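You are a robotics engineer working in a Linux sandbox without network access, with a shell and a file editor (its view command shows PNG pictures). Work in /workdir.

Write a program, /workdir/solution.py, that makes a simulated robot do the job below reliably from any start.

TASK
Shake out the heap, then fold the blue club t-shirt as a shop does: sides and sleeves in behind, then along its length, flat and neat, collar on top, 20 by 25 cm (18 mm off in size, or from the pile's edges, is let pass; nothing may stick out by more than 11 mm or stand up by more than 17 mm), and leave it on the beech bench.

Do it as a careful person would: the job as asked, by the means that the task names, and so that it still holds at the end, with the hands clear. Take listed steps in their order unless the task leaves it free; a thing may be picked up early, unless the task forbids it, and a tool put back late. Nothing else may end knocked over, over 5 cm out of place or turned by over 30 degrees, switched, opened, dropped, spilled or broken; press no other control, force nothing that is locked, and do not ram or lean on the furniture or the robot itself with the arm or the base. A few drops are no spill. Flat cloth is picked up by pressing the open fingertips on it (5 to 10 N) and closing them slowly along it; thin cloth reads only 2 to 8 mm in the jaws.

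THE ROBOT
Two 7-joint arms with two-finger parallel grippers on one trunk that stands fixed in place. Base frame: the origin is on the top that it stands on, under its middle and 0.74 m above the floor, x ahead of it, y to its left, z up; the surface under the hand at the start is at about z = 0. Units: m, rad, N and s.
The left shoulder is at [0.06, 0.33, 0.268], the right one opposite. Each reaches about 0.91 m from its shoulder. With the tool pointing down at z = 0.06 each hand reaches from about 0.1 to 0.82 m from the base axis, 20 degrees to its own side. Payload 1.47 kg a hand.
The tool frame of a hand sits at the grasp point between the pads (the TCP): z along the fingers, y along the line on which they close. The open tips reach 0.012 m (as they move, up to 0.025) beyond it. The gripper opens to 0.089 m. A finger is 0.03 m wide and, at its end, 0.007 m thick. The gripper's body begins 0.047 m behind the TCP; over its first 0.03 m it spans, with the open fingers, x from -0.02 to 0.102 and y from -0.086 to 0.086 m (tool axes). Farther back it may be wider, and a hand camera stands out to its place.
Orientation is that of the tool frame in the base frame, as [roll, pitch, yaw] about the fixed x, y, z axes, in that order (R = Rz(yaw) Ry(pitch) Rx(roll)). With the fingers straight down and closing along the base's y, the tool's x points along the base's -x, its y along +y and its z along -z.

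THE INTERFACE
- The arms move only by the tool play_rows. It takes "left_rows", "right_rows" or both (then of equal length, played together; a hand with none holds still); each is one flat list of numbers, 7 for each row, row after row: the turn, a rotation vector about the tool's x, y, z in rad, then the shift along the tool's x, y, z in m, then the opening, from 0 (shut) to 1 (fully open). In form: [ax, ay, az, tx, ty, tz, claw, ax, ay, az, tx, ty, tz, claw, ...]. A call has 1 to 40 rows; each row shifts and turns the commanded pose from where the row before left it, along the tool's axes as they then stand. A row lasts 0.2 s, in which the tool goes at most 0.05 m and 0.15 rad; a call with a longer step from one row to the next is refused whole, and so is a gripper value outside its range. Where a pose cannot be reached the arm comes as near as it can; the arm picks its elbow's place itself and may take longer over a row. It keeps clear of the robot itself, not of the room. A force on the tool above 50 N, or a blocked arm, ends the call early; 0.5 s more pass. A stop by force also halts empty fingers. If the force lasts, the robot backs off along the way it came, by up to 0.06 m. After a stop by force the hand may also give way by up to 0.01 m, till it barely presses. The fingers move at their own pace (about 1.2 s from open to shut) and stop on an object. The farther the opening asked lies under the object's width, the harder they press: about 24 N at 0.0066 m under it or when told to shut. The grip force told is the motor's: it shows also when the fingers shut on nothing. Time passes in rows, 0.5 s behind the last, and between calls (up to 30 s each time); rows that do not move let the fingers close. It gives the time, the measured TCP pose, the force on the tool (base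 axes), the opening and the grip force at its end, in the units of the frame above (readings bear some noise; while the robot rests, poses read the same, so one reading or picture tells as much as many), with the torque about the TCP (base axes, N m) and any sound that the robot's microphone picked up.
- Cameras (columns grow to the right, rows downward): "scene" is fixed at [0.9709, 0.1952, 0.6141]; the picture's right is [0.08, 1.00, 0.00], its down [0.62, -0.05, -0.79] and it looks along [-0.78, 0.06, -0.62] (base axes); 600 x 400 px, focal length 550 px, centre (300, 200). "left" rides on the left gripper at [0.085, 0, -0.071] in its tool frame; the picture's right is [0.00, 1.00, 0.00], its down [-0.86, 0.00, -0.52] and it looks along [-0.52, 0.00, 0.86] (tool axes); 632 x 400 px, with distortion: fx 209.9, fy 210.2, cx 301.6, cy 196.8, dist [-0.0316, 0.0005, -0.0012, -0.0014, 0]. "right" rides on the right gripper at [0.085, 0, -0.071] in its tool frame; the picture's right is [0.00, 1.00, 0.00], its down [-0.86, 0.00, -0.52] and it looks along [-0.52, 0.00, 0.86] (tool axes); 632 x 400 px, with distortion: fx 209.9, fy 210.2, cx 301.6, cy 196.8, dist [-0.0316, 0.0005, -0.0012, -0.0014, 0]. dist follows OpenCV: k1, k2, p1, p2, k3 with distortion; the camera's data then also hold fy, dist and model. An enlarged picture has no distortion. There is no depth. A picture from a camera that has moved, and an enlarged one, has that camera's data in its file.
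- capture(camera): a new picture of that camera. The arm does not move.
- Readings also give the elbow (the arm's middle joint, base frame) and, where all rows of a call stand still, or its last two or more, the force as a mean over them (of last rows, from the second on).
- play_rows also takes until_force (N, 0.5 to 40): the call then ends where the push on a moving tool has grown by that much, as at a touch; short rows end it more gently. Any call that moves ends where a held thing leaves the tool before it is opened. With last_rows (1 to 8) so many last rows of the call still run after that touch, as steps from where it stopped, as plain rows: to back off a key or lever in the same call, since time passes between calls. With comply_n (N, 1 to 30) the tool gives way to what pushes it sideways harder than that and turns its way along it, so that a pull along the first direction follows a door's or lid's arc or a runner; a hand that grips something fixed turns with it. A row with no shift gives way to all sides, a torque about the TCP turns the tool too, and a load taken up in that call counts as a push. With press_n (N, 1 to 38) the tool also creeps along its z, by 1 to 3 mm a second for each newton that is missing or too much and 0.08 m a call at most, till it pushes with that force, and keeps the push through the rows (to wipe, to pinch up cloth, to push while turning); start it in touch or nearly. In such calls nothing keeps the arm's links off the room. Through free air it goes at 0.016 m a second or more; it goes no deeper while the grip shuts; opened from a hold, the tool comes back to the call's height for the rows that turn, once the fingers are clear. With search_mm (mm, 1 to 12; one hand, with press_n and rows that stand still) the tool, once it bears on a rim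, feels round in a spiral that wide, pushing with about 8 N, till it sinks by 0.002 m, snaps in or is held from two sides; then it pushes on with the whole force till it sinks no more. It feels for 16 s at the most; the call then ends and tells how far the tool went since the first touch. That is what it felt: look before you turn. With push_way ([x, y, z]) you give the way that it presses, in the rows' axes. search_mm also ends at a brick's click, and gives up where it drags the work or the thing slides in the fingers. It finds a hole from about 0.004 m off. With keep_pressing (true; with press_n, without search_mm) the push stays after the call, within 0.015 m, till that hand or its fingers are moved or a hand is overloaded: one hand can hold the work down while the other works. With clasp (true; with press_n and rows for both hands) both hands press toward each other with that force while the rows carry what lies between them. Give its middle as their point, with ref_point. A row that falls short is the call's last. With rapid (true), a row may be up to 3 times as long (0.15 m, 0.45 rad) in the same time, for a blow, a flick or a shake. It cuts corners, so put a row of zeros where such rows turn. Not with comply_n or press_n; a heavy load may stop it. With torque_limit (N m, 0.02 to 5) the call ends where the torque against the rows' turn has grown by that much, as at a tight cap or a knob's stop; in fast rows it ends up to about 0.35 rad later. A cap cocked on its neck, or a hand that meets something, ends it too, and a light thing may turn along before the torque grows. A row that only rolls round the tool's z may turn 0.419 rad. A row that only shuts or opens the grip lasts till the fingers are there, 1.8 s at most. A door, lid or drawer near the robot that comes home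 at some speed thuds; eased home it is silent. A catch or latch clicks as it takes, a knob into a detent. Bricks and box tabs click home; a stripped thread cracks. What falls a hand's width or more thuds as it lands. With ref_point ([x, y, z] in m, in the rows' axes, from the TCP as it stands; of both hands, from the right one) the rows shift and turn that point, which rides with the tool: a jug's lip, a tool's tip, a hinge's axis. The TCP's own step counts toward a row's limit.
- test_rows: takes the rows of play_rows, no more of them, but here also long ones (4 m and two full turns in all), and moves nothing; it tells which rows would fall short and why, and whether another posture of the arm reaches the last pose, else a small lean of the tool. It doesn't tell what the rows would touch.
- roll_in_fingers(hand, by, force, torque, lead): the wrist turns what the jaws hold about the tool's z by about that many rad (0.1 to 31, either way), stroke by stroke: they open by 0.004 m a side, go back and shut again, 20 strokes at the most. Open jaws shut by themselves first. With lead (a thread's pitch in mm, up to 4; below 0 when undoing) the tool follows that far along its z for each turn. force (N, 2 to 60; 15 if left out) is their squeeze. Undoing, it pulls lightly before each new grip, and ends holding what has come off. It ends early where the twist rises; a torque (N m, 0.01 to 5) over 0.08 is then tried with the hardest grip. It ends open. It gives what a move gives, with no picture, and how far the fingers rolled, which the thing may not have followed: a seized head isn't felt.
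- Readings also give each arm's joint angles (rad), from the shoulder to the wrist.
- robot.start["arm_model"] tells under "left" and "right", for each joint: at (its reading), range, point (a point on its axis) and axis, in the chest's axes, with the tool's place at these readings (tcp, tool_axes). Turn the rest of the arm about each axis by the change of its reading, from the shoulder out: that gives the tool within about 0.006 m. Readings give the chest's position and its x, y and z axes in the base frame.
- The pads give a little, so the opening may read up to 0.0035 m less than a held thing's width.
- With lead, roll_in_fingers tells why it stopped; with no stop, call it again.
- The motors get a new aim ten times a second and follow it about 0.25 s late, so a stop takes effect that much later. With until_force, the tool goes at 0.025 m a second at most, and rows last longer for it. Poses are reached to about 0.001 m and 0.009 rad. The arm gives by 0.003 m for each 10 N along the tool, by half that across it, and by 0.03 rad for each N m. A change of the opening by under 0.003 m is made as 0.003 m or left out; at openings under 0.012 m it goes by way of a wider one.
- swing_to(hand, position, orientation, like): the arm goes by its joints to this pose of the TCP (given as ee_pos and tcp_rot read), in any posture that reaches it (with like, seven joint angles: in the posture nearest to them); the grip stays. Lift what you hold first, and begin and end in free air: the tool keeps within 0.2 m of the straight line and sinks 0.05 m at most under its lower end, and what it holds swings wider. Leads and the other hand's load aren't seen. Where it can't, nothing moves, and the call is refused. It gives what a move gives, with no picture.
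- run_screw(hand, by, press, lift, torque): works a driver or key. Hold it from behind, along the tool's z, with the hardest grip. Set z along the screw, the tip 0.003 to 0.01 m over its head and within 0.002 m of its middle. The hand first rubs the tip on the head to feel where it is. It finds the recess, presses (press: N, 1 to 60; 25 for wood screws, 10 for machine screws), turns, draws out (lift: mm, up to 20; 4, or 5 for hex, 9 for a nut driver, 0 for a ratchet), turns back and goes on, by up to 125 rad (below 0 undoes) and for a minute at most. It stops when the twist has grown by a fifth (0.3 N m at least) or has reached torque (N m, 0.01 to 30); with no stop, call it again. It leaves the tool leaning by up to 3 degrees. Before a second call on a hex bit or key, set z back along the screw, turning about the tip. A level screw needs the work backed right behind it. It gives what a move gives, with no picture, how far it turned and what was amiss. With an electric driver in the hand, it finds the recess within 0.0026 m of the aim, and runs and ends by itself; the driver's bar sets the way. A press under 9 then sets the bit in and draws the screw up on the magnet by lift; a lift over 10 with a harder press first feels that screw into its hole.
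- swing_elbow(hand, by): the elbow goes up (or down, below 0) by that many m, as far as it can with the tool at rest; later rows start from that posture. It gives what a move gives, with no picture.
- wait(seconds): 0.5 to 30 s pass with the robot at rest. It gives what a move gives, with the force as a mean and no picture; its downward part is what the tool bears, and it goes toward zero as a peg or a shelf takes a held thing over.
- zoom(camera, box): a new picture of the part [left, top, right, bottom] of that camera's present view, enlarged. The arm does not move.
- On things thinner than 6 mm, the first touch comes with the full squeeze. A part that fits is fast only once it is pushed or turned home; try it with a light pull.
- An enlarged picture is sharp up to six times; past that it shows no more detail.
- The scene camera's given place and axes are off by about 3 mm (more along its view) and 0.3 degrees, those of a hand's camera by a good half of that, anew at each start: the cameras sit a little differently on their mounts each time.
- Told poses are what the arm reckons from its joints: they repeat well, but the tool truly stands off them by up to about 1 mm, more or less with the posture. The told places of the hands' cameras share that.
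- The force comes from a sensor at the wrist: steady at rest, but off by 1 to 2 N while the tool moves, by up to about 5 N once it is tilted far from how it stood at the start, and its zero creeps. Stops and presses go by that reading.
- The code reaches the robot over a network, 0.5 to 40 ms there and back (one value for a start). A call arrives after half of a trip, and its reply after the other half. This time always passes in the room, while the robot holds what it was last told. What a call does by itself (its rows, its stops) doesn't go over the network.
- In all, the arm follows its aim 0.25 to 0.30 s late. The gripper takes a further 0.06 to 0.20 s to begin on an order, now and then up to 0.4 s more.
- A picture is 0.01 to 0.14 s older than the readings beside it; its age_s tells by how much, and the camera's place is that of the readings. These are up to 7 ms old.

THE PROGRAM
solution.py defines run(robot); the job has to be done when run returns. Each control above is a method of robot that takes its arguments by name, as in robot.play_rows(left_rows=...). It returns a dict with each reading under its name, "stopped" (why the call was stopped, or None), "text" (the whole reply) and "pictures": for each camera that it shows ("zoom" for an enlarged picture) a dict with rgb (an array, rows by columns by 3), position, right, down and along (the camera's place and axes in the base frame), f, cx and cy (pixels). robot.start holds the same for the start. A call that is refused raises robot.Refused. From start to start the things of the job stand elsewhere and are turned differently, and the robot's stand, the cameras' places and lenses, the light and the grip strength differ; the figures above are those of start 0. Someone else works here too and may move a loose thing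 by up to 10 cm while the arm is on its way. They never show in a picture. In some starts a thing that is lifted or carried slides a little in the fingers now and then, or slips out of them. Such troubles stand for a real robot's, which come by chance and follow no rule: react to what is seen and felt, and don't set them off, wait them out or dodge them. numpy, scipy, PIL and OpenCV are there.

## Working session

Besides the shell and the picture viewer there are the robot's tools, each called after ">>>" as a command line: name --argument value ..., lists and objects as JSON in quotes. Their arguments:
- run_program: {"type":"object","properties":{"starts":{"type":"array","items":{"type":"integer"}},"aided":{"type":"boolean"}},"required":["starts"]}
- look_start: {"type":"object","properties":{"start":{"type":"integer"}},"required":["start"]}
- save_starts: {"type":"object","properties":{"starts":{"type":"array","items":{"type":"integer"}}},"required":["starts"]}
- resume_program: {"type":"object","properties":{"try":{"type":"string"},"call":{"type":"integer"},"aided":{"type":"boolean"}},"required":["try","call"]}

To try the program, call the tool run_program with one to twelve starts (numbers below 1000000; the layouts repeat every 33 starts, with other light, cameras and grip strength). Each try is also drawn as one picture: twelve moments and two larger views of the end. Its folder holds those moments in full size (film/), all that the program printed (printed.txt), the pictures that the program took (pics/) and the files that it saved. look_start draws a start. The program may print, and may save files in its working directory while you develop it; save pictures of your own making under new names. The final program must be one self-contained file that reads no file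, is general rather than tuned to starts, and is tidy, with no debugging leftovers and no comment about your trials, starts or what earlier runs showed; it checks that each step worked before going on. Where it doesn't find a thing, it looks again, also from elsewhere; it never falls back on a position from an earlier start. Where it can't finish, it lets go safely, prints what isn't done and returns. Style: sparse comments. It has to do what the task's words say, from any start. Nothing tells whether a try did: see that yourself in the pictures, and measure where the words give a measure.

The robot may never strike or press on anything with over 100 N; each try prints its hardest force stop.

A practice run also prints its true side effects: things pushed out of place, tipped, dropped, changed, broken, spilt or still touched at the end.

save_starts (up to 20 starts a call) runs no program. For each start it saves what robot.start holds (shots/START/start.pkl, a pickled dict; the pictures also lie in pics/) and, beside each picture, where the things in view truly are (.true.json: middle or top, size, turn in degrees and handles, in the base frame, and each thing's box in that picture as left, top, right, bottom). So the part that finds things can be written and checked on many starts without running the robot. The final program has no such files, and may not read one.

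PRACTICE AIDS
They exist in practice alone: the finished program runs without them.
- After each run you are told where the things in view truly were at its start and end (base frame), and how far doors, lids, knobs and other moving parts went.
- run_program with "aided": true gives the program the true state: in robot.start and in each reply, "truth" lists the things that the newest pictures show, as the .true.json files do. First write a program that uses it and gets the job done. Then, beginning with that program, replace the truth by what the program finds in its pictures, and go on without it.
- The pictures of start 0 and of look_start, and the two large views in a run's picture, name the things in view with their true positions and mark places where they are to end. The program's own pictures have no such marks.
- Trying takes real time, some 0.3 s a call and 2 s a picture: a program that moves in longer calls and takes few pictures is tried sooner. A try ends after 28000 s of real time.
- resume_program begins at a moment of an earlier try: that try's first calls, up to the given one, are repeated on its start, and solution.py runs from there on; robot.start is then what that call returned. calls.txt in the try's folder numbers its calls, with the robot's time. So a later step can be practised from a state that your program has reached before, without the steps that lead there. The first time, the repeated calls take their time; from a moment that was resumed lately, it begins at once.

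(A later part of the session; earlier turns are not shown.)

```bash
cd /workdir && wc -l src/*.py && cat build.sh
```

```text
  221 src/a_base.py
  290 src/b_see.py
  102 src/b_tee.py
  240 src/c_hold.py
  188 src/c_plan.py
  233 src/d_ops.py
   32 src/e1.py
   84 src/e2.py
   50 src/e3.py
   30 src/e4.py
  131 src/e5.py
  103 src/e_main.py
   37 src/kin.py
   90 src/lib0.py
   31 src/vis0.py
 1862 total
#!/bin/sh
cd /workdir && cat src/a_base.py src/b_see.py src/b_tee.py src/c_plan.py src/c_hold.py src/d_ops.py src/e_main.py > solution.py
```

```bash
cd /workdir && cat src/a_base.py src/b_see.py
```

```text
import pickle, time  # dev
import itertools
from collections import namedtuple
from functools import lru_cache

import cv2
import numpy as np
from scipy import ndimage
from scipy.spatial.transform import Rotation

HANDS = ("left", "right")
SIDE = {"left": 1, "right": -1}
SHOULDER = {h: np.array([0.06, 0.33 * s]) for h, s in SIDE.items()}
SHOULDER_Z = 0.268
TIP = 0.025          # shut fingertips beyond the TCP
ARM = 0.625          # longest comfortable span from shoulder to wrist
WRIST_TURN = 2.85    # most yaw of a hand from its arm's heading
CLEAR_Z = 0.16       # fingertip height for travel
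UP = np.array([0.0, 0.0, 1.0])
LOG, T0 = open("log.txt", "a"), time.time()  # dev
def note(*a): print(f"[{time.time() - T0:.0f}]", *[np.round(x, 3).tolist() if isinstance(x, (np.ndarray, float)) else x for x in a], file=LOG, flush=True)  # dev


class Trouble(Exception):
    """A step went wrong in a way that a fresh look may mend."""


def norm(v):
    return np.linalg.norm(v, axis=-1)


def col(v):
    return np.asarray(v, float)[..., None]


def unit(v):
    return v / col(norm(v) + 1e-12)


def heading(v):
    return np.arctan2(v[..., 1], v[..., 0])


def way(angle):
    return np.stack([np.cos(angle), np.sin(angle)], -1)


def perp(v):
    return np.stack([-v[..., 1], v[..., 0]], -1)


def dot(a, b):
    return (a * b).sum(-1)


def wrap(angle):
    return (angle + np.pi) % (2 * np.pi) - np.pi


def over(value, limit):
    return np.maximum(value - limit, 0)


def pose(xy, z, yaw, lean=(0, 0), claw=0.0):
    """Fingertips at xy, z; the camera on the side that yaw points to; the fingers swung toward lean."""
    parts = np.asarray(xy, float), col(z), col(yaw), np.asarray(lean, float), col(claw)
    shape = np.broadcast_shapes(*(p.shape[:-1] for p in parts))
    return np.concatenate([np.broadcast_to(p, shape + p.shape[-1:]) for p in parts], -1)


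def lifted(p, z=None, claw=None):
    return np.array([*p[:2], p[2] if z is None else z, *p[3:6], p[6] if claw is None else claw])


def tool(p):
    turn = Rotation.from_rotvec([p[5], -p[4], 0]) * Rotation.from_rotvec(UP * p[3])
    axes = turn.as_matrix() * [1, -1, -1]
    return p[:3] - TIP * axes[:, 2], axes


@lru_cache(None)
def easy_tilts(z):
    """For each centimetre of reach, the least outward tilt at which an arm is neither stretched nor cramped."""
    tilts = np.array(sorted(np.arange(-0.5, 1.21, 0.02), key=abs))
    reach = col(np.arange(100) / 100) - 0.272 * np.sin(tilts) - 0.076 * np.cos(tilts)
    height = z + 0.272 * np.cos(tilts) - 0.076 * np.sin(tilts) - SHOULDER_Z
    return tilts[np.argmin(over(np.hypot(reach, height), ARM - 0.015) + over(0.26, reach), 1)]


def airborne(hand, xy, z, yaw=0.0):
    out = xy - SHOULDER[hand]
    tilt = np.interp(100 * norm(out), np.arange(100), easy_tilts(round(float(z), 2)))
    return pose(xy, z, yaw, unit(out) * col(tilt))


def other(hand):
    return HANDS[hand == "left"]


class Arms:
    def __init__(self, robot):
        self.robot = robot
        self.state = robot.start
        self.claw = {h: min(self.gap(h) / 0.089, 1.0) for h in HANDS}

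    def gap(self, hand):
        return self.state[hand + "_finger_gap"]

    def force(self, hand):
        return np.array(self.state[hand + "_force"])

    def joints(self, hand):
        return np.array(self.state[hand + "_joint angles"])

    def frame(self, hand):
        return (np.array(self.state[hand + "_ee_pos"]),
                Rotation.from_euler("xyz", self.state[hand + "_tcp_rot"]).as_matrix())

    def pose(self, hand):
        tcp, axes = self.frame(hand)
        tip, along = tcp + TIP * axes[:, 2], axes[:, 2]
        lean = unit(along[:2]) * np.arccos(np.clip(-along[2], -1, 1))
        yaw = heading(Rotation.from_rotvec([-lean[1], lean[0], 0]).apply(axes[:, 0]))
        rough = heading(tip[:2] - SHOULDER[hand]) + SIDE[hand] * self.joints(hand)[6]
        return pose(tip[:2], tip[2], rough + wrap(yaw - rough), lean, self.claw[hand])

    def rows(self, hand, path):
        tcp, axes = self.frame(hand)
        rows = []
        for p in path:
            to, turned = tool(p)
            rows += [*Rotation.from_matrix(axes.T @ turned).as_rotvec(), *(axes.T @ (to - tcp)), p[6]]
            tcp, axes = to, turned
        return [float(v) for v in rows]

    def play(self, paths, **options):
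        """Plays one pose a row; tells why the call stopped early, if it did."""
        count = len(next(iter(paths.values())))
        for first in range(0, count, 40):
            part = {h: path[first:first + 40] for h, path in paths.items()}
            self.state = self.robot.play_rows(**{h + "_rows": self.rows(h, p) for h, p in part.items()}, **options)
            self.claw.update({h: p[-1][6] for h, p in part.items()})
            note("   play", self.state["clock"], count, options, *[x for h in paths for x in (h[0], self.pose(h)[:3], self.gap(h), self.force(h), self.joints(h).round(1), round(self.state[h + '_elbow'][0], 2))], self.state["stopped"] or "")  # dev
            if "out of reach" in self.state["text"]:
                note("   !!", [l for l in self.state["text"].split("\n") if "out of reach" in l])  # dev
                if any(norm(self.pose(h)[:3] - p[-1][:3]) > 0.012 or abs(self.pose(h)[3] - p[-1][3]) > 0.2
                       for h, p in part.items()):
                    raise Trouble("a hand fell short")
            if self.state["stopped"]:
                if "until_force" not in options or "limit" in self.state["stopped"] or "blocked" in self.state["stopped"]:
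                    raise Trouble(self.state["stopped"])
                return self.state["stopped"]

    def paths(self, ways, step, turn):
        """Cuts equally many waypoints for each hand into rows."""
        points = {h: [self.pose(h), *w] for h, w in ways.items()}
        paths = {h: [] for h in ways}
        for i in range(len(next(iter(ways.values())))):
            legs = {h: p[i + 1] - p[i] for h, p in points.items()}
            count = max(max(norm(d[:3]) / step, (abs(d[3]) + norm(d[4:6])) / turn) for d in legs.values())
            count = max(1, int(np.ceil(count)))
            for h, leg in legs.items():
                paths[h] += [lifted(points[h][i] + leg * k / count, claw=points[h][i + 1][6])
                             for k in range(1, count + 1)]
        return paths

    def move(self, ways, step=0.045, **options):
        if step > 0.045:
            return self.play(self.paths(ways, step, 0.3), rapid=True, **options)
        return self.play(self.paths(ways, step, 0.13), **options)

    def can(self, ways):
        paths = self.paths(ways, 0.15, 0.7)
        try:
            reply = self.robot.test_rows(**{h + "_rows": self.rows(h, p) for h, p in paths.items()})
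        except self.robot.Refused as refusal:
            note("   test refused", str(refusal))  # dev
            return False
        if "fall short" in reply["text"]: note("   test:", reply["text"])  # dev
        return "would fall short" not in reply["text"]

    def swing(self, hand, p):
        """Goes by the joints, ending with the elbow over the arm's own line; False if the robot refuses."""
        now, joints = self.pose(hand), self.joints(hand)
        if norm(now[:3] - p[:3]) < 0.004 and norm(now[3:6] - p[3:6]) < 0.03 and abs(joints[2]) < 0.5:
            return True
        tcp, axes = tool(p)
        out = heading(p[:2] - SHOULDER[hand])
        like = np.array([-SIDE[hand] * out, -0.3, 0, 1.9, 0, 1.3, SIDE[hand] * (p[3] - out)])
        try:
            self.state = self.robot.swing_to(hand=hand, position=tcp.tolist(), like=like.tolist(),
                                             orientation=Rotation.from_matrix(axes).as_euler("xyz").tolist())
        except self.robot.Refused as refusal:
            note("   swing refused", hand, p, str(refusal))  # dev
            return False
        note("   swing", self.state["clock"], hand[0], self.pose(hand), self.joints(hand).round(1), self.state["stopped"] or "")  # dev
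        if self.state["stopped"]:
            raise Trouble(self.state["stopped"])
        return True

    def travel(self, goals):
        """Takes the hands through free air to their goals, whichever can go first."""
        waiting = [h for h, p in goals.items() if not self.swing(h, p)]
        if waiting and (len(waiting) == len(goals) or not self.swing(waiting[0], goals[waiting[0]])):
            return False
        claws = {h: [lifted(self.pose(h), claw=p[6])] for h, p in goals.items() if abs(p[6] - self.claw[h]) > 0.05}
        if claws:
            self.play(claws)
        return True

    def open_hands(self):
        self.state = self.robot.play_rows(**{h + "_rows": [0, 0, 0, 0, 0, 0, 0.5] for h in HANDS})
        self.claw = dict.fromkeys(HANDS, 0.5)

    def picture(self, camera):
        reply = self.robot.capture(camera=camera)
        if "truth" in reply: self.truth = reply["truth"]  # dev
        return reply["pictures"][camera]

    def zoom(self, camera, box):
        return self.robot.zoom(camera=camera, box=[int(v) for v in box])["pictures"]["zoom"]


WORLD = (-0.3, -0.9), (0.95, 0.9)
TUB, TUB_Z = np.array([0.296, 0.226]), 0.085
Corner = namedtuple("Corner", "xy out turn")


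def project(pic, points):
    d = points - pic["position"]
    depth = np.maximum(d @ pic["along"], 1e-3)
    x, y = d @ pic["right"] / depth, d @ pic["down"] / depth
    if "dist" in pic:
        k1, k2, p1, p2, _ = pic["dist"]
        r2 = np.minimum(x * x + y * y, 6.0)
        k = 1 + k1 * r2 + k2 * r2 * r2
        x, y = x * k + 2 * p1 * x * y + p2 * (r2 + 2 * x * x), y * k + p1 * (r2 + 2 * y * y) + 2 * p2 * x * y
    return np.stack([pic["f"] * x + pic["cx"], pic.get("fy", pic["f"]) * y + pic["cy"]], -1)


class Grid:
    """Square cells on the bench's plane; rows run along x, columns along y."""

    def __init__(self, low, high, cell):
        self.low, self.cell = np.array(low, float), cell
        self.shape = tuple(np.ceil((np.array(high) - self.low) / cell).astype(int))

    def points(self):
        return self.xy(np.moveaxis(np.indices(self.shape, np.float32), 0, -1))

    def xy(self, index):
        return self.low + index * self.cell

    def index(self, xy):
        return (xy - self.low) / self.cell

    def at(self, field, xy):
        i = np.rint(self.index(xy)).astype(int)
        return field[np.clip(i[..., 0], 0, self.shape[0] - 1), np.clip(i[..., 1], 0, self.shape[1] - 1)]

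    def pixels(self, pic, z=0.0):
        xy = self.points()
        return (project(pic, np.dstack([xy, np.full(self.shape, z)])) - 0.5).astype(np.float32)

    def depth(self, mask):
        """Signed distance into the mask."""
        return (ndimage.distance_transform_edt(mask) - ndimage.distance_transform_edt(~mask)) * self.cell


def sample(image, pixels):
    return cv2.remap(image, pixels[..., 0], pixels[..., 1], cv2.INTER_LINEAR)


def disc(radius):
    return cv2.getStructuringElement(cv2.MORPH_ELLIPSE, (2 * radius + 1, 2 * radius + 1))


def morph(mask, operation, radius):
    return cv2.morphologyEx(mask.astype(np.uint8), operation, disc(radius)) > 0


def largest(mask):
    labels, count = ndimage.label(mask)
    return labels == 1 + np.argmax(np.bincount(labels.ravel())[1:]) if count else mask


def logs(rgb, blur):
    return np.log(cv2.GaussianBlur(rgb.astype(np.float32), (0, 0), blur) + 4)


def blueness(rgb, blur=0.8):
    light = logs(rgb, blur)
    return light[..., 2] - light[..., 0]


def past_fingers(pic):
    """Where a hand's camera sees past its own open gripper."""
    mask = np.ones(pic["rgb"].shape[:2], np.uint8)
    outline = [(0, 400), (0, 385), (110, 315), (195, 222), (228, 222), (235, 275), (195, 342), (412, 342),
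               (370, 275), (375, 222), (408, 222), (490, 315), (632, 385), (632, 400)]
    cv2.fillPoly(mask, [np.array(outline)], 0)
    return mask


def find_tub(pics, known=None):
    """Fits the tub's bright rim round a pale inside: (match, middle, turn), and the match at the known place."""
    grid = Grid(*WORLD, 0.004) if known is None else Grid(known[0] - 0.34, known[0] + 0.34, 0.004)
    rim, pale, count = (np.zeros(grid.shape, np.float32) for _ in range(3))
    for pic in pics:
        pixels = grid.pixels(pic, TUB_Z)
        seen = sample(past_fingers(pic), pixels) > 0
        light = logs(pic["rgb"], 0.7)[..., 2]
        ridge = np.clip(light - cv2.morphologyEx(light, cv2.MORPH_OPEN, disc(3)), 0, 0.15) / 0.15
        blue = sample(blueness(pic["rgb"], 2), pixels)
        wood = np.percentile(blue[seen], 30) if seen.any() else 0
        rim += seen * sample(ridge, pixels)
        pale += seen * (blue > wood + 0.2) * (blue < wood + 0.8)
        count += seen
    rim, pale = cv2.GaussianBlur(rim / np.maximum(count, 1), (0, 0), 0.8), pale / np.maximum(count, 1)
    offsets = (np.moveaxis(np.indices((111, 111)), 0, -1) - 55) * grid.cell
    best, stayed = (-np.inf, None, None), 0
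    for turn in np.radians(np.arange(0, 180, 2)):
        out = beyond_tub(offsets, turn)
        line, inside, round_it = np.exp(-(out / 0.003) ** 2), out < -0.04, (out > 0.01) & (out < 0.025)
        score = (cv2.filter2D(rim, -1, line / line.sum() - round_it / round_it.sum())
                 + 0.3 * cv2.filter2D(pale, -1, inside / inside.sum() - round_it / round_it.sum()))
        i = np.unravel_index(np.argmax(score), score.shape)
        if score[i] > best[0]:
            best = score[i], grid.xy(np.array(i)), turn
        if known is not None and abs(np.sin(turn - known[1])) < 0.05:
            stayed = max(stayed, score[norm(grid.points() - known[0]) < 0.01].max())
    return best, stayed


def beyond_tub(offsets, turn):
    return (np.abs(offsets @ np.array([way(turn), perp(way(turn))]).T) - TUB / 2).max(-1)


class Bench:
    """A map of the bench: where cloth may lie, and what the hands must keep off."""

    def __init__(self, pics, earlier=None):
        grid = self.grid = Grid(*WORLD, 0.005)
        views = []
        for pic in pics:
            pixels = grid.pixels(pic)
            light = sample(logs(pic["rgb"], 1.2), pixels)
            seen = (sample(past_fingers(pic), pixels) > 0) & (light[..., 0] > np.log(30))
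            views.append((seen, light[..., 0] - light[..., 1], light[..., 1] - light[..., 2]))
        blue = [seen & (rg + gb < -0.15) for seen, rg, gb in views]
        self.shirt = largest(morph(sum(blue) >= min(2, len(pics)), cv2.MORPH_OPEN, 1))
        if not self.shirt.any():
            raise Trouble("the shirt is not in view")
        outside = -grid.depth(self.shirt)
        wood, floor, other = (np.zeros(grid.shape) for _ in range(3))
        for (seen, rg, gb), shirt in zip(views, blue):
            ring = seen & (outside > 0.02) & (outside < 0.12) & (gb > 0.15)
            if ring.sum() < 100:
                continue
            ring &= gb > 0.7 * np.percentile(gb[ring], 80)
            tint = gb - np.median(gb[ring])
            red = rg - 0.5 * gb
            red = cv2.GaussianBlur(red - np.median(red[ring]), (0, 0), 1.2)
            is_wood = seen & (tint > -0.13) & (tint < 0.2) & (red < 0.04) & (red > -0.08)
            is_floor = seen & (tint > -0.1) & (tint < 0.3) & (red >= 0.04) & (red < 0.25)
            wood += is_wood | shirt
            floor += morph(is_floor, cv2.MORPH_OPEN, 2)
            other += seen & ~is_wood & ~is_floor & ~shirt
        self.votes = wood, floor, other  # dev
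        free = morph((2 * wood > other) & (wood > floor), cv2.MORPH_CLOSE, 2) | self.shirt
        free = morph(free, cv2.MORPH_OPEN, 5)
        labels, _ = ndimage.label(free)
        free = labels == np.bincount(labels[self.shirt & free], minlength=2).argmax()
        void = morph(~free & (floor + wood > 0), cv2.MORPH_OPEN, 7)
        xy = grid.points()
        body = (norm(xy) < 0.06) | (norm(xy - SHOULDER["left"]) < 0.07) | (norm(xy - SHOULDER["right"]) < 0.07)
        hull = cv2.convexHull(np.argwhere(free)[:, ::-1].astype(np.int32))
        self.top = earlier.top if earlier else cv2.fillConvexPoly(np.zeros(grid.shape, np.uint8), hull, 1) > 0
        self.free = free & ~body & self.top
        self.solid = morph(~free & ~void, cv2.MORPH_OPEN, 2) | body
        self.wall_field = grid.depth(~morph(self.solid & ~self.top, cv2.MORPH_OPEN, 8))
        (match, *place), _ = find_tub(pics)
        note("TUB", match, place[0], np.degrees(place[1]))  # dev
        self.tub, self.tub_home = place if match > 0.2 else None, earlier and earlier.tub_home
        if self.tub:
            taken = beyond_tub(xy - place[0], place[1]) < 0.004
            self.free, self.solid = self.free & ~taken, self.solid | taken
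        self.room_field, self.air_field = grid.depth(self.free), grid.depth(~self.solid)

    def tub_places(self):
        """Where the tub could be slid to in a straight line without meeting anything."""
        middle, turn = self.tub
        xy = self.grid.points()
        clear = (self.free | (beyond_tub(xy - middle, turn) < 0.06)) & self.top & ~self.shirt
        offsets = (np.moveaxis(np.indices((91, 91)), 0, -1) - 45) * self.grid.cell
        fits = cv2.erode(clear.astype(np.uint8), (beyond_tub(offsets, turn) < 0.005).astype(np.uint8), borderValue=0) > 0
        places = xy[::3, ::3][fits[::3, ::3]]
        fits |= norm(xy - middle) < 0.06
        return places[self.grid.at(fits, middle + np.linspace(0, 1, 20)[:, None, None] * (places - middle)).all(0)]

    def tub_moved(self, pics):
        if self.tub is None:
            return False
        (match, middle, _), stayed = find_tub(pics, self.tub)
        note("  tub check", match, stayed, middle - self.tub[0])  # dev
        return match > 0.2 and stayed < 0.65 * match

    def room(self, xy):
        return self.grid.at(self.room_field, xy)

    def air(self, xy):
        return self.grid.at(self.air_field, xy)

    def wall(self, xy):
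        return self.grid.at(self.wall_field, xy)


def hem_offset(pic, hem, toward):
    """How far beyond its expected place the end of the folded strip lies; None if that does not show."""
    along, across = np.arange(-0.08, 0.06, 0.001), np.arange(-0.07, 0.07, 0.004)
    xy = hem + along[:, None, None] * toward + col(across) * perp(toward)
    pixels = project(pic, np.dstack([xy, np.full(xy.shape[:2], 0.006)])) - 0.5
    blue = sample(blueness(pic["rgb"]), pixels.astype(np.float32))
    cloth, wood = np.median(blue[:15]), np.median(blue[-10:])
    ends = along[0] + 0.001 * (blue > (cloth + wood) / 2).sum(0)
    note("  hem", cloth, wood, np.percentile(ends, (0, 20, 50, 80, 100)))  # dev
    if cloth > wood + 0.5 and np.ptp(np.percentile(ends, (20, 80))) < 0.02:
        return np.median(ends)


class Shape:
    """The shirt as seen from above: its mask, and its outline anticlockwise in steps of STEP."""
    STEP = 0.002

    def __init__(self, whole, tiles):
        coarse = Grid(*WORLD, 0.004)
        xy = coarse.points()[self.find(whole, coarse)]
        grid = self.grid = Grid(xy.min(0) - 0.03, xy.max(0) + 0.03, 0.0005)
        total = sample(whole["rgb"], grid.pixels(whole, 0.004)).astype(np.float32) * 1e-3
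        weight = np.full(grid.shape, 1e-3, np.float32)
        for tile in tiles:
            pixels = grid.pixels(tile, 0.004)
            rows, cols = tile["rgb"].shape[:2]
            inside = np.minimum(np.minimum(pixels[..., 0], cols - 1 - pixels[..., 0]),
                                np.minimum(pixels[..., 1], rows - 1 - pixels[..., 1]))
            share = np.clip((inside - 2) / 20, 0, 1)
            total += sample(tile["rgb"], pixels) * share[..., None]
            weight += share
        self.rgb = total / weight[..., None]
        self.blue = blueness(self.rgb, 1.5)
        level = np.percentile(self.blue, 90) * 0.5 + np.percentile(self.blue, 10) * 0.5
        mask = largest(morph(morph(self.blue > level, cv2.MORPH_OPEN, 2), cv2.MORPH_CLOSE, 8))
        self.mask = ndimage.binary_fill_holes(mask)
        self.area = self.mask.sum() * grid.cell ** 2
        self.middle = grid.xy(np.array(ndimage.center_of_mass(self.mask)))
        self.depth_field = grid.depth(self.mask)
        ring = cv2.findContours(self.mask.astype(np.uint8), cv2.RETR_EXTERNAL, cv2.CHAIN_APPROX_NONE)[0][0]
        ring = ndimage.gaussian_filter1d(grid.xy(ring[:, 0, ::-1]), 3, axis=0, mode="wrap")
        if dot(perp(ring), np.roll(ring, -1, 0)).sum() < 0:
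            ring = ring[::-1]
        self.outline = resample(ring, self.STEP)
        self.out = outward(self.outline, 3)
        self.corners = self.find_corners()
        xy, inside = grid.points()[::8, ::8], self.depth_field[::8, ::8] > 0.004
        light = logs(self.rgb, 1.5)
        tint = light[::8, ::8] - np.median(light[self.mask], 0)
        self.cells = xy[::2, ::2][inside[::2, ::2]]
        self.orange = xy[inside & (tint[..., 0] > 0.35) & (tint[..., 2] < 0.02)]
        self.white = xy[inside & (tint[..., 0] > 0.5) & (tint[..., 2] > 0.1)]

    @staticmethod
    def find(pic, grid):
        pixels = grid.pixels(pic, 0.004)
        blue = (sample(blueness(pic["rgb"]), pixels) > 0.15) & (sample(past_fingers(pic), pixels) > 0)
        mask = largest(morph(blue, cv2.MORPH_OPEN, 1))
        if mask.sum() * grid.cell ** 2 < 0.006:
            raise Trouble("the shirt is not in view")
        return mask

    def depth(self, xy):
        return self.grid.at(self.depth_field, xy)

    def find_corners(self, reach=0.03, least=0.6):
        k = int(reach / self.STEP)
        before = unit(self.outline - np.roll(self.outline, k, 0))
        after = unit(np.roll(self.outline, -k, 0) - self.outline)
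        turn = wrap(heading(after) - heading(before))
        peaks = np.flatnonzero((turn >= min(least, turn.max())) & (turn == ndimage.maximum_filter1d(turn, k + 1, mode="wrap")))
        return [Corner(self.outline[i], unit(before[i] - after[i]), turn[i]) for i in peaks]


class Box:
    """The rectangle that a folded shirt fills, with up toward the collar, and how neatly it does."""

    def __init__(self, shape, up):
        turn = heading(up)
        for slack in (0.6, 0.2, 0.1):
            off = wrap(4 * (heading(shape.out) - turn)) / 4
            turn += np.average(off, weights=np.exp(-(off / slack) ** 2))
        self.up, self.right = way(turn), -perp(way(turn))
        own, out = (v @ np.array([self.right, self.up]).T for v in (shape.outline, shape.out))
        edges = [s * own[s * out[:, k] > min(0.8, 0.9 * (s * out[:, k]).max()), k] for k in (0, 1) for s in (-1, 1)]
        left, right, low, high = (np.percentile(e, 60) for e in edges)
        self.size = np.array([left + right, low + high])
        self.middle = (right - left) / 2 * self.right + (high - low) / 2 * self.up
        self.outline = own - [(right - left) / 2, (high - low) / 2]
        self.proud = np.r_[-self.outline.min(0), self.outline.max(0)] - np.tile(self.size / 2, 2)
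        self.filled = shape.area / self.size.prod()

    def at(self, u, v):
        return self.middle + u * self.right + v * self.up
```

```bash
cd /workdir && cat src/b_tee.py src/c_plan.py
```

```text
def resample(points, step):
    run = np.r_[0, np.cumsum(norm(np.diff(points, axis=0)))]
    return np.stack([np.interp(np.arange(0, run[-1], step), run, points[:, k]) for k in (0, 1)], 1)


def outward(ring, reach):
    return -perp(unit(np.roll(ring, -reach, 0) - np.roll(ring, reach, 0)))


def mirrored(half):
    return np.r_[half, half[::-1] * [-1, 1]]


# The shirt laid flat, as (across, up from the middle of the hem).
HEM, ARMPIT, CUFF, SLEEVE, SEAM, COLLAR, NECK = map(np.array, (
    (0.177, 0), (0.177, 0.291), (0.211, 0.279), (0.267, 0.371), (0.149, 0.451), (0.053, 0.494), (0, 0.477)))
TEE = mirrored(np.array([(0, 0), HEM, ARMPIT, CUFF, SLEEVE, SEAM, (0.066, 0.478), COLLAR, (0.027, 0.481), NECK]))
TEE_AREA = 0.181
TEE_RING = resample(TEE, 0.006)
TEE_OUT = outward(TEE_RING, 1)
TEE_GRID = Grid((-0.6, -0.4), (0.6, 0.9), 0.004)
TEE_DEPTH = TEE_GRID.depth(cv2.fillPoly(np.zeros(TEE_GRID.shape, np.uint8), [np.rint(TEE_GRID.index(TEE)[:, ::-1]).astype(int)], 1) > 0)


def on_print(uv):
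    """How near points of the front lie to its lettering and to its rings."""
    text = norm(np.maximum(np.abs(uv - [0, 0.269]) - [0.07, 0.013], 0))
    rings = np.abs(norm(np.abs(uv - [0, 0.349]) - 0.028) - 0.02)
    cross = norm(np.maximum(np.abs(uv - [0, 0.349]) - 0.03, 0))
    return np.minimum(text, cross + 0.004), rings


class Tee:
    """The flat shirt's outline put at some place and turn on what is seen."""

    def __init__(self, hem, up, right, front=False):
        self.hem, self.up, self.right, self.front = hem, up, right, front

    def other_side(self):
        return Tee(self.hem, self.up, -self.right, self.front)

    def at(self, uv):
        return self.hem + self.turned(uv)

    def turned(self, uv):
        uv = np.asarray(uv)
        return uv[..., :1] * self.right + uv[..., 1:] * self.up

    def own(self, xy):
        return (xy - self.hem) @ np.array([self.right, self.up]).T

    def match(self, shape, part, slack):
        """For points of the outline: how well the seen outline runs along them, and where."""
        points, out = self.at(TEE_RING[part]), self.turned(TEE_OUT[part])
        ring, ring_out = shape.outline[::2], shape.out[::2]
        misfit = (norm(points[:, None] - ring) / slack) ** 2 + (1 - out @ ring_out.T) / 0.1
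        i = misfit.argmin(1)
        return np.exp(-0.5 * misfit[np.arange(len(i)), i]), ring[i]

    def snug(self, shape, part=slice(None), slacks=(0.02, 0.015, 0.01, 0.01)):
        tee = self
        for slack in slacks:
            weight, seen = tee.match(shape, part, slack)
            points, out = tee.at(TEE_RING[part]), tee.turned(TEE_OUT[part])
            pivot = points.mean(0)
            rows = np.c_[out, dot(perp(points - pivot), out) / 0.1]
            step = np.linalg.solve(rows.T * weight @ rows + 0.5 * np.eye(3), rows.T * weight @ dot(seen - points, out))
            turn = step[2] / 0.1
            spin = np.array([way(turn), perp(way(turn))])
            tee = Tee(pivot + step[:2] + (tee.hem - pivot) @ spin, tee.up @ spin, tee.right @ spin, tee.front)
        return tee

    def rate(self, shape):
        self.fits = self.match(shape, slice(None), 0.01)[0]
        self.spill = (TEE_GRID.at(TEE_DEPTH, self.own(shape.cells)) < -0.015).mean() * shape.area
        white, orange = on_print(self.own(shape.white))[0], on_print(self.own(shape.orange))[1]
        self.printed = (np.exp(-(white / 0.01) ** 2).sum() + np.exp(-(orange / 0.008) ** 2).sum()) * 0.004 ** 2
        self.front = self.printed > 0.0003
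        self.score = (0.006 * (self.fits * np.where(TEE_RING[:, 1] > 0.27, 1.3, 1)).sum() - 12 * self.spill
                      + 150 * self.printed)
        return self.score


def recognise(shape):
    """The place of the flat outline that explains the picture best."""
    grid = Grid(shape.middle - 0.6, shape.middle + 0.6, 0.008)
    ring, out = shape.outline[::3], shape.out[::3]
    found = []
    for turn in np.radians(np.arange(0, 360, 5)):
        tee = Tee(np.zeros(2), way(turn), -perp(way(turn)))
        i, j = np.nonzero(out @ tee.turned(TEE_OUT).T > 0.96)
        cells = np.clip(np.rint(grid.index(ring[i] - tee.at(TEE_RING[j]))).astype(int), 0, min(grid.shape) - 1)
        votes = np.zeros(grid.shape, np.float32)
        np.add.at(votes, tuple(cells.T), 1)
        votes = cv2.GaussianBlur(votes, (0, 0), 1.2)
        peaks = np.argwhere((votes == ndimage.maximum_filter(votes, 5)) & (votes > 0.4 * votes.max()))
        for peak in sorted(peaks, key=lambda p: -votes[tuple(p)])[:6]:
            found.append(Tee(grid.xy(peak), tee.up, tee.right))
    found = [tee.snug(shape) for tee in sorted(found, key=lambda t: -t.rate(shape))[:30]]
    return max(found, key=lambda t: t.rate(shape))


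def arm_points(hand, p):
    """Points along an arm whose hand is at p, and how far that pose is beyond its ease, in metres."""
    shoulder, tip, tilt = np.r_[SHOULDER[hand], SHOULDER_Z], p[..., :3], col(norm(p[..., 4:6]))
    back = np.concatenate([-unit(p[..., 4:6]) * np.sin(tilt), np.cos(tilt)], -1)
    top = tip + 0.272 * back
    out = unit((top - shoulder) * [1, 1, 0])
    wrist = top - 0.076 * unit(out - col(dot(out, back)) * back)
    span = norm(wrist - shoulder)
    rise = np.arcsin(unit(wrist - shoulder)[..., 2]) + np.arccos(np.clip((span ** 2 - 0.0344) / (0.596 * span), -1, 1))
    elbow = shoulder + 0.298 * (col(np.cos(rise)) * out + col(np.sin(rise)) * UP)
    points = np.stack([elbow + (wrist - elbow) * t for t in (0, 0.35, 0.7, 1)] + [tip + back * t for t in (0.29, 0.19, 0.1)], -2)
    flat = points[..., :2]
    return points, (1.5 * over(span, ARM) + 0.4 * over(0.275, span) + over(0.2, span) + over(-0.08, elbow[..., 0])
                    + over(0.12, norm(flat).min(-1)) + over(0.2, norm(flat - SHOULDER[other(hand)]).min(-1)))


def strain(bench, poses):
    """How far the hands at these poses lack reach or room, in metres."""
    total, arms = 0, []
    for hand, p in poses.items():
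        points, own = arm_points(hand, p)
        xy = p[..., :2]
        low = over(0.085, bench.air(xy)) + 2 * over(0.035, bench.room(xy))
        total = total + own + over(0.12, bench.wall(xy)) + (p[..., 2] < 0.06) * low
        arms.append(points)
    if len(arms) == 2:
        total = total + over(0.135, norm(arms[0][..., None, :] - arms[1][..., None, :, :]).min((-1, -2)))
    return total


def upright(bench, spots):
    """Poses at (xy, z, ridge) for each hand, leaning only along the ridge so that both fingers are level; their strain."""
    tilts = np.array([0, 0.2, -0.2, 0.4, -0.4])
    poses, cost = {}, 0
    for axis, (hand, (xy, z, ridge)) in enumerate(spots.items()):
        tilt = tilts.reshape([-1 if k == axis else 1 for k in range(1 + np.ndim(xy))])
        poses[hand] = pose(xy, z, heading(ridge), col(tilt) * ridge)
        cost = cost + 0.012 * np.abs(tilt)
    cost = cost + strain(bench, poses)
    rest = cost.shape[2:]
    best = (*np.unravel_index(cost.reshape(-1, *rest).argmin(0), cost.shape[:2]), *np.indices(rest))
    return {h: np.broadcast_to(p, (*cost.shape, 7))[best] for h, p in poses.items()}, cost[best]


def pinch_strain(bench, left, right, ridge):
    return upright(bench, {"left": (left, 0, ridge), "right": (right, 0, ridge)})[1]


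HAND_OUTLINE = np.array([(0.105, 0.025), (0.105, -0.025), (0.06, 0), (0.035, 0.075), (0.035, -0.075), (0, 0.075),
                         (0, -0.075), (-0.03, 0.07), (-0.03, -0.07), (-0.04, 0.03), (-0.04, -0.03)])
HAND_SPINE = np.array([(0, -0.05), (0, -0.025), (0, 0), (0, 0.025), (0, 0.05), (0.025, 0), (0.05, 0), (0.075, 0)])


def on_hand(p, points):
    return p[:2] - 0.09 * p[4:6] + points @ np.array([way(p[3]), perp(way(p[3]))])


def knock(bench, p):
    outline = on_hand(p, HAND_OUTLINE)
    return over(0.03, bench.wall(outline)).max() + (p[2] < 0.06) * over(0.012, bench.air(outline)).max()


def hands_apart(p, q):
    return norm(on_hand(p, HAND_SPINE)[:, None] - on_hand(q, HAND_SPINE)).min() - 0.07


def turn_wrists(bench, ways):
    """The ways again, with each hand at a half turn that keeps its wrist in range and its camera clear; best first."""
    options = {}
    for hand, points in ways.items():
        options[hand] = []
        for half in range(-4, 5):
            turned = np.array(points) + [0, 0, 0, half * np.pi, 0, 0, 0]
            out = heading(turned[:, :2] - SHOULDER[hand])
            twist = np.abs(turned[:, 3] - out)
            turned[:, 3] = np.clip(turned[:, 3], out - WRIST_TURN, out + WRIST_TURN)
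            worst = max(knock(bench, p) for p in turned)
            if twist[0] <= WRIST_TURN and worst < 0.012:
                cost = 3 * worst + 0.04 * over(twist.max(), WRIST_TURN) + 0.004 * over(twist.max(), 1.6)
                options[hand].append((cost, list(turned)))
    found = []
    for choice in itertools.product(*options.values()):
        costs, points = zip(*choice)
        gap = min(map(hands_apart, *points)) if len(points) == 2 else 1
        if gap > 0.012:
            found.append((sum(costs) + 0.3 * over(0.09, gap), dict(zip(ways, points))))
    return [ways for _, ways in sorted(found, key=lambda f: f[0])]


WORK_SPOT = np.array([0.45, 0.0])
Place = namedtuple("Place", "cost middle trail across")


def placed(place, across, behind):
    return place.middle + across * place.across + behind * place.trail


class Places:
    """Every place and turn at which cloth might be laid, to be costed all at once."""

    def __init__(self, bench, sides):
        self.bench = bench
        xy = Grid((0.1, -0.6), (0.75, 0.65), 0.015).points().reshape(-1, 2)
        xy = xy[bench.room(xy) > 0.02]
        trails = way(np.radians(np.arange(0, 360, 6)))
        i, j, k = np.indices((len(xy), len(trails), len(sides))).reshape(3, -1)
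        self.middle, self.trail = xy[i], trails[j]
        self.across = perp(self.trail) * col(sides)[k]
        self.cost = 0.02 * norm(placed(self, 0, 0.14) - WORK_SPOT)

    def need_reach(self, hand, across, behind):
        xy = placed(self, across, behind)
        reach = norm(xy - SHOULDER[hand])
        self.cost += over(reach, 0.73) + over(0.27, reach) + over(0.035, self.bench.room(xy))

    def need_room(self, points):
        for across, behind, weight in points:
            room = self.bench.room(placed(self, across, behind))
            self.cost += weight * (over(0.012, room) + 0.03 * over(0.05, room))

    def need_path(self, offsets, path):
        for behind, z in path:
            self.cost += strain(self.bench, {h: airborne(h, placed(self, a, behind), z) for h, a in offsets.items()})

    def keep(self, count):
        chosen = np.argsort(self.cost)[:count]
        self.middle, self.trail, self.across, self.cost = (
            v[chosen] for v in (self.middle, self.trail, self.across, self.cost))

    def ranked(self, count):
        """The cheapest places, each well apart from those before it."""
        cost, found = self.cost.copy(), []
        for _ in range(count):
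            i = np.argmin(cost)
            found.append(Place(self.cost[i], self.middle[i], self.trail[i], self.across[i]))
            cost[(norm(self.middle - self.middle[i]) < 0.025) & (dot(self.trail, self.trail[i]) > 0.98)] = np.inf
        return [place for place in found if place.cost < found[0].cost + 0.08]


def trailing(drop, drag=0.08):
    """The hands' way, as (behind their last place, height), that lays hanging cloth out behind them."""
    return [(drop + drag + 0.02, drop + 0.03), (drop + 0.4 * drag - 0.12, drop - 0.12), (0.04, 0.035), (0, 0.014)]


CONE = 0.55
CONE_PATH = trailing(CONE, 0.06)


def plan_cone(bench, hand, takers):
    """Where one hand should trail the hanging shirt out, so that one of the takers reaches its head, the other hand its tail."""
    places = Places(bench, [1])
    places.need_reach(hand, 0, 0)
    places.keep(50000)
    places.need_room([(a, b, 1) for a, b in ((0, 0.13), (0.06, 0.25), (-0.06, 0.25), (0.08, 0.42), (-0.08, 0.42), (0, CONE))])
    places.keep(15000)
    places.need_path({hand: 0}, CONE_PATH)
    places.keep(3000)
    ends = [placed(places, 0, 0), placed(places, 0, CONE - 0.03)]
    places.cost += np.min([pinch_strain(bench, *ends[::SIDE[h]], places.trail) for h in takers], 0)
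    return places.ranked(3)


def plan_lay(bench, hold):
    """Places for laying down what two hands hold, cheapest first."""
    places = Places(bench, hold.sides)
    offsets = {h: SIDE[h] * hold.span / 2 for h in HANDS}
    for hand, across in offsets.items():
        places.need_reach(hand, across, 0)
    places.keep(25000)
    places.need_room(hold.cloth)
    places.keep(8000)
    places.need_path(offsets, hold.path)
    places.keep(2500)
    hold.look_ahead(places)
    return places.ranked(5)


def plan_tub(bench, goals):
    """Ways for one hand to slide the tub by its wall to each goal, as (strain, hand, first pose, last pose)."""
    middle, turn = bench.tub
    for hand, k, aside in itertools.product(HANDS, range(4), (-0.05, 0, 0.05)):
        out = way(turn + k * np.pi / 2)
        wall = TUB[k % 2] / 2 * out + aside * perp(out)
        first, last = (pose(xy + wall, TUB_Z - 0.024, heading(perp(out))) for xy in (middle, goals))
        cost = sum(strain(bench, {hand: first + (last - first) * t}) for t in (0, 0.5, 1))
        yield cost + 0.1 * abs(aside), hand, first, last
```

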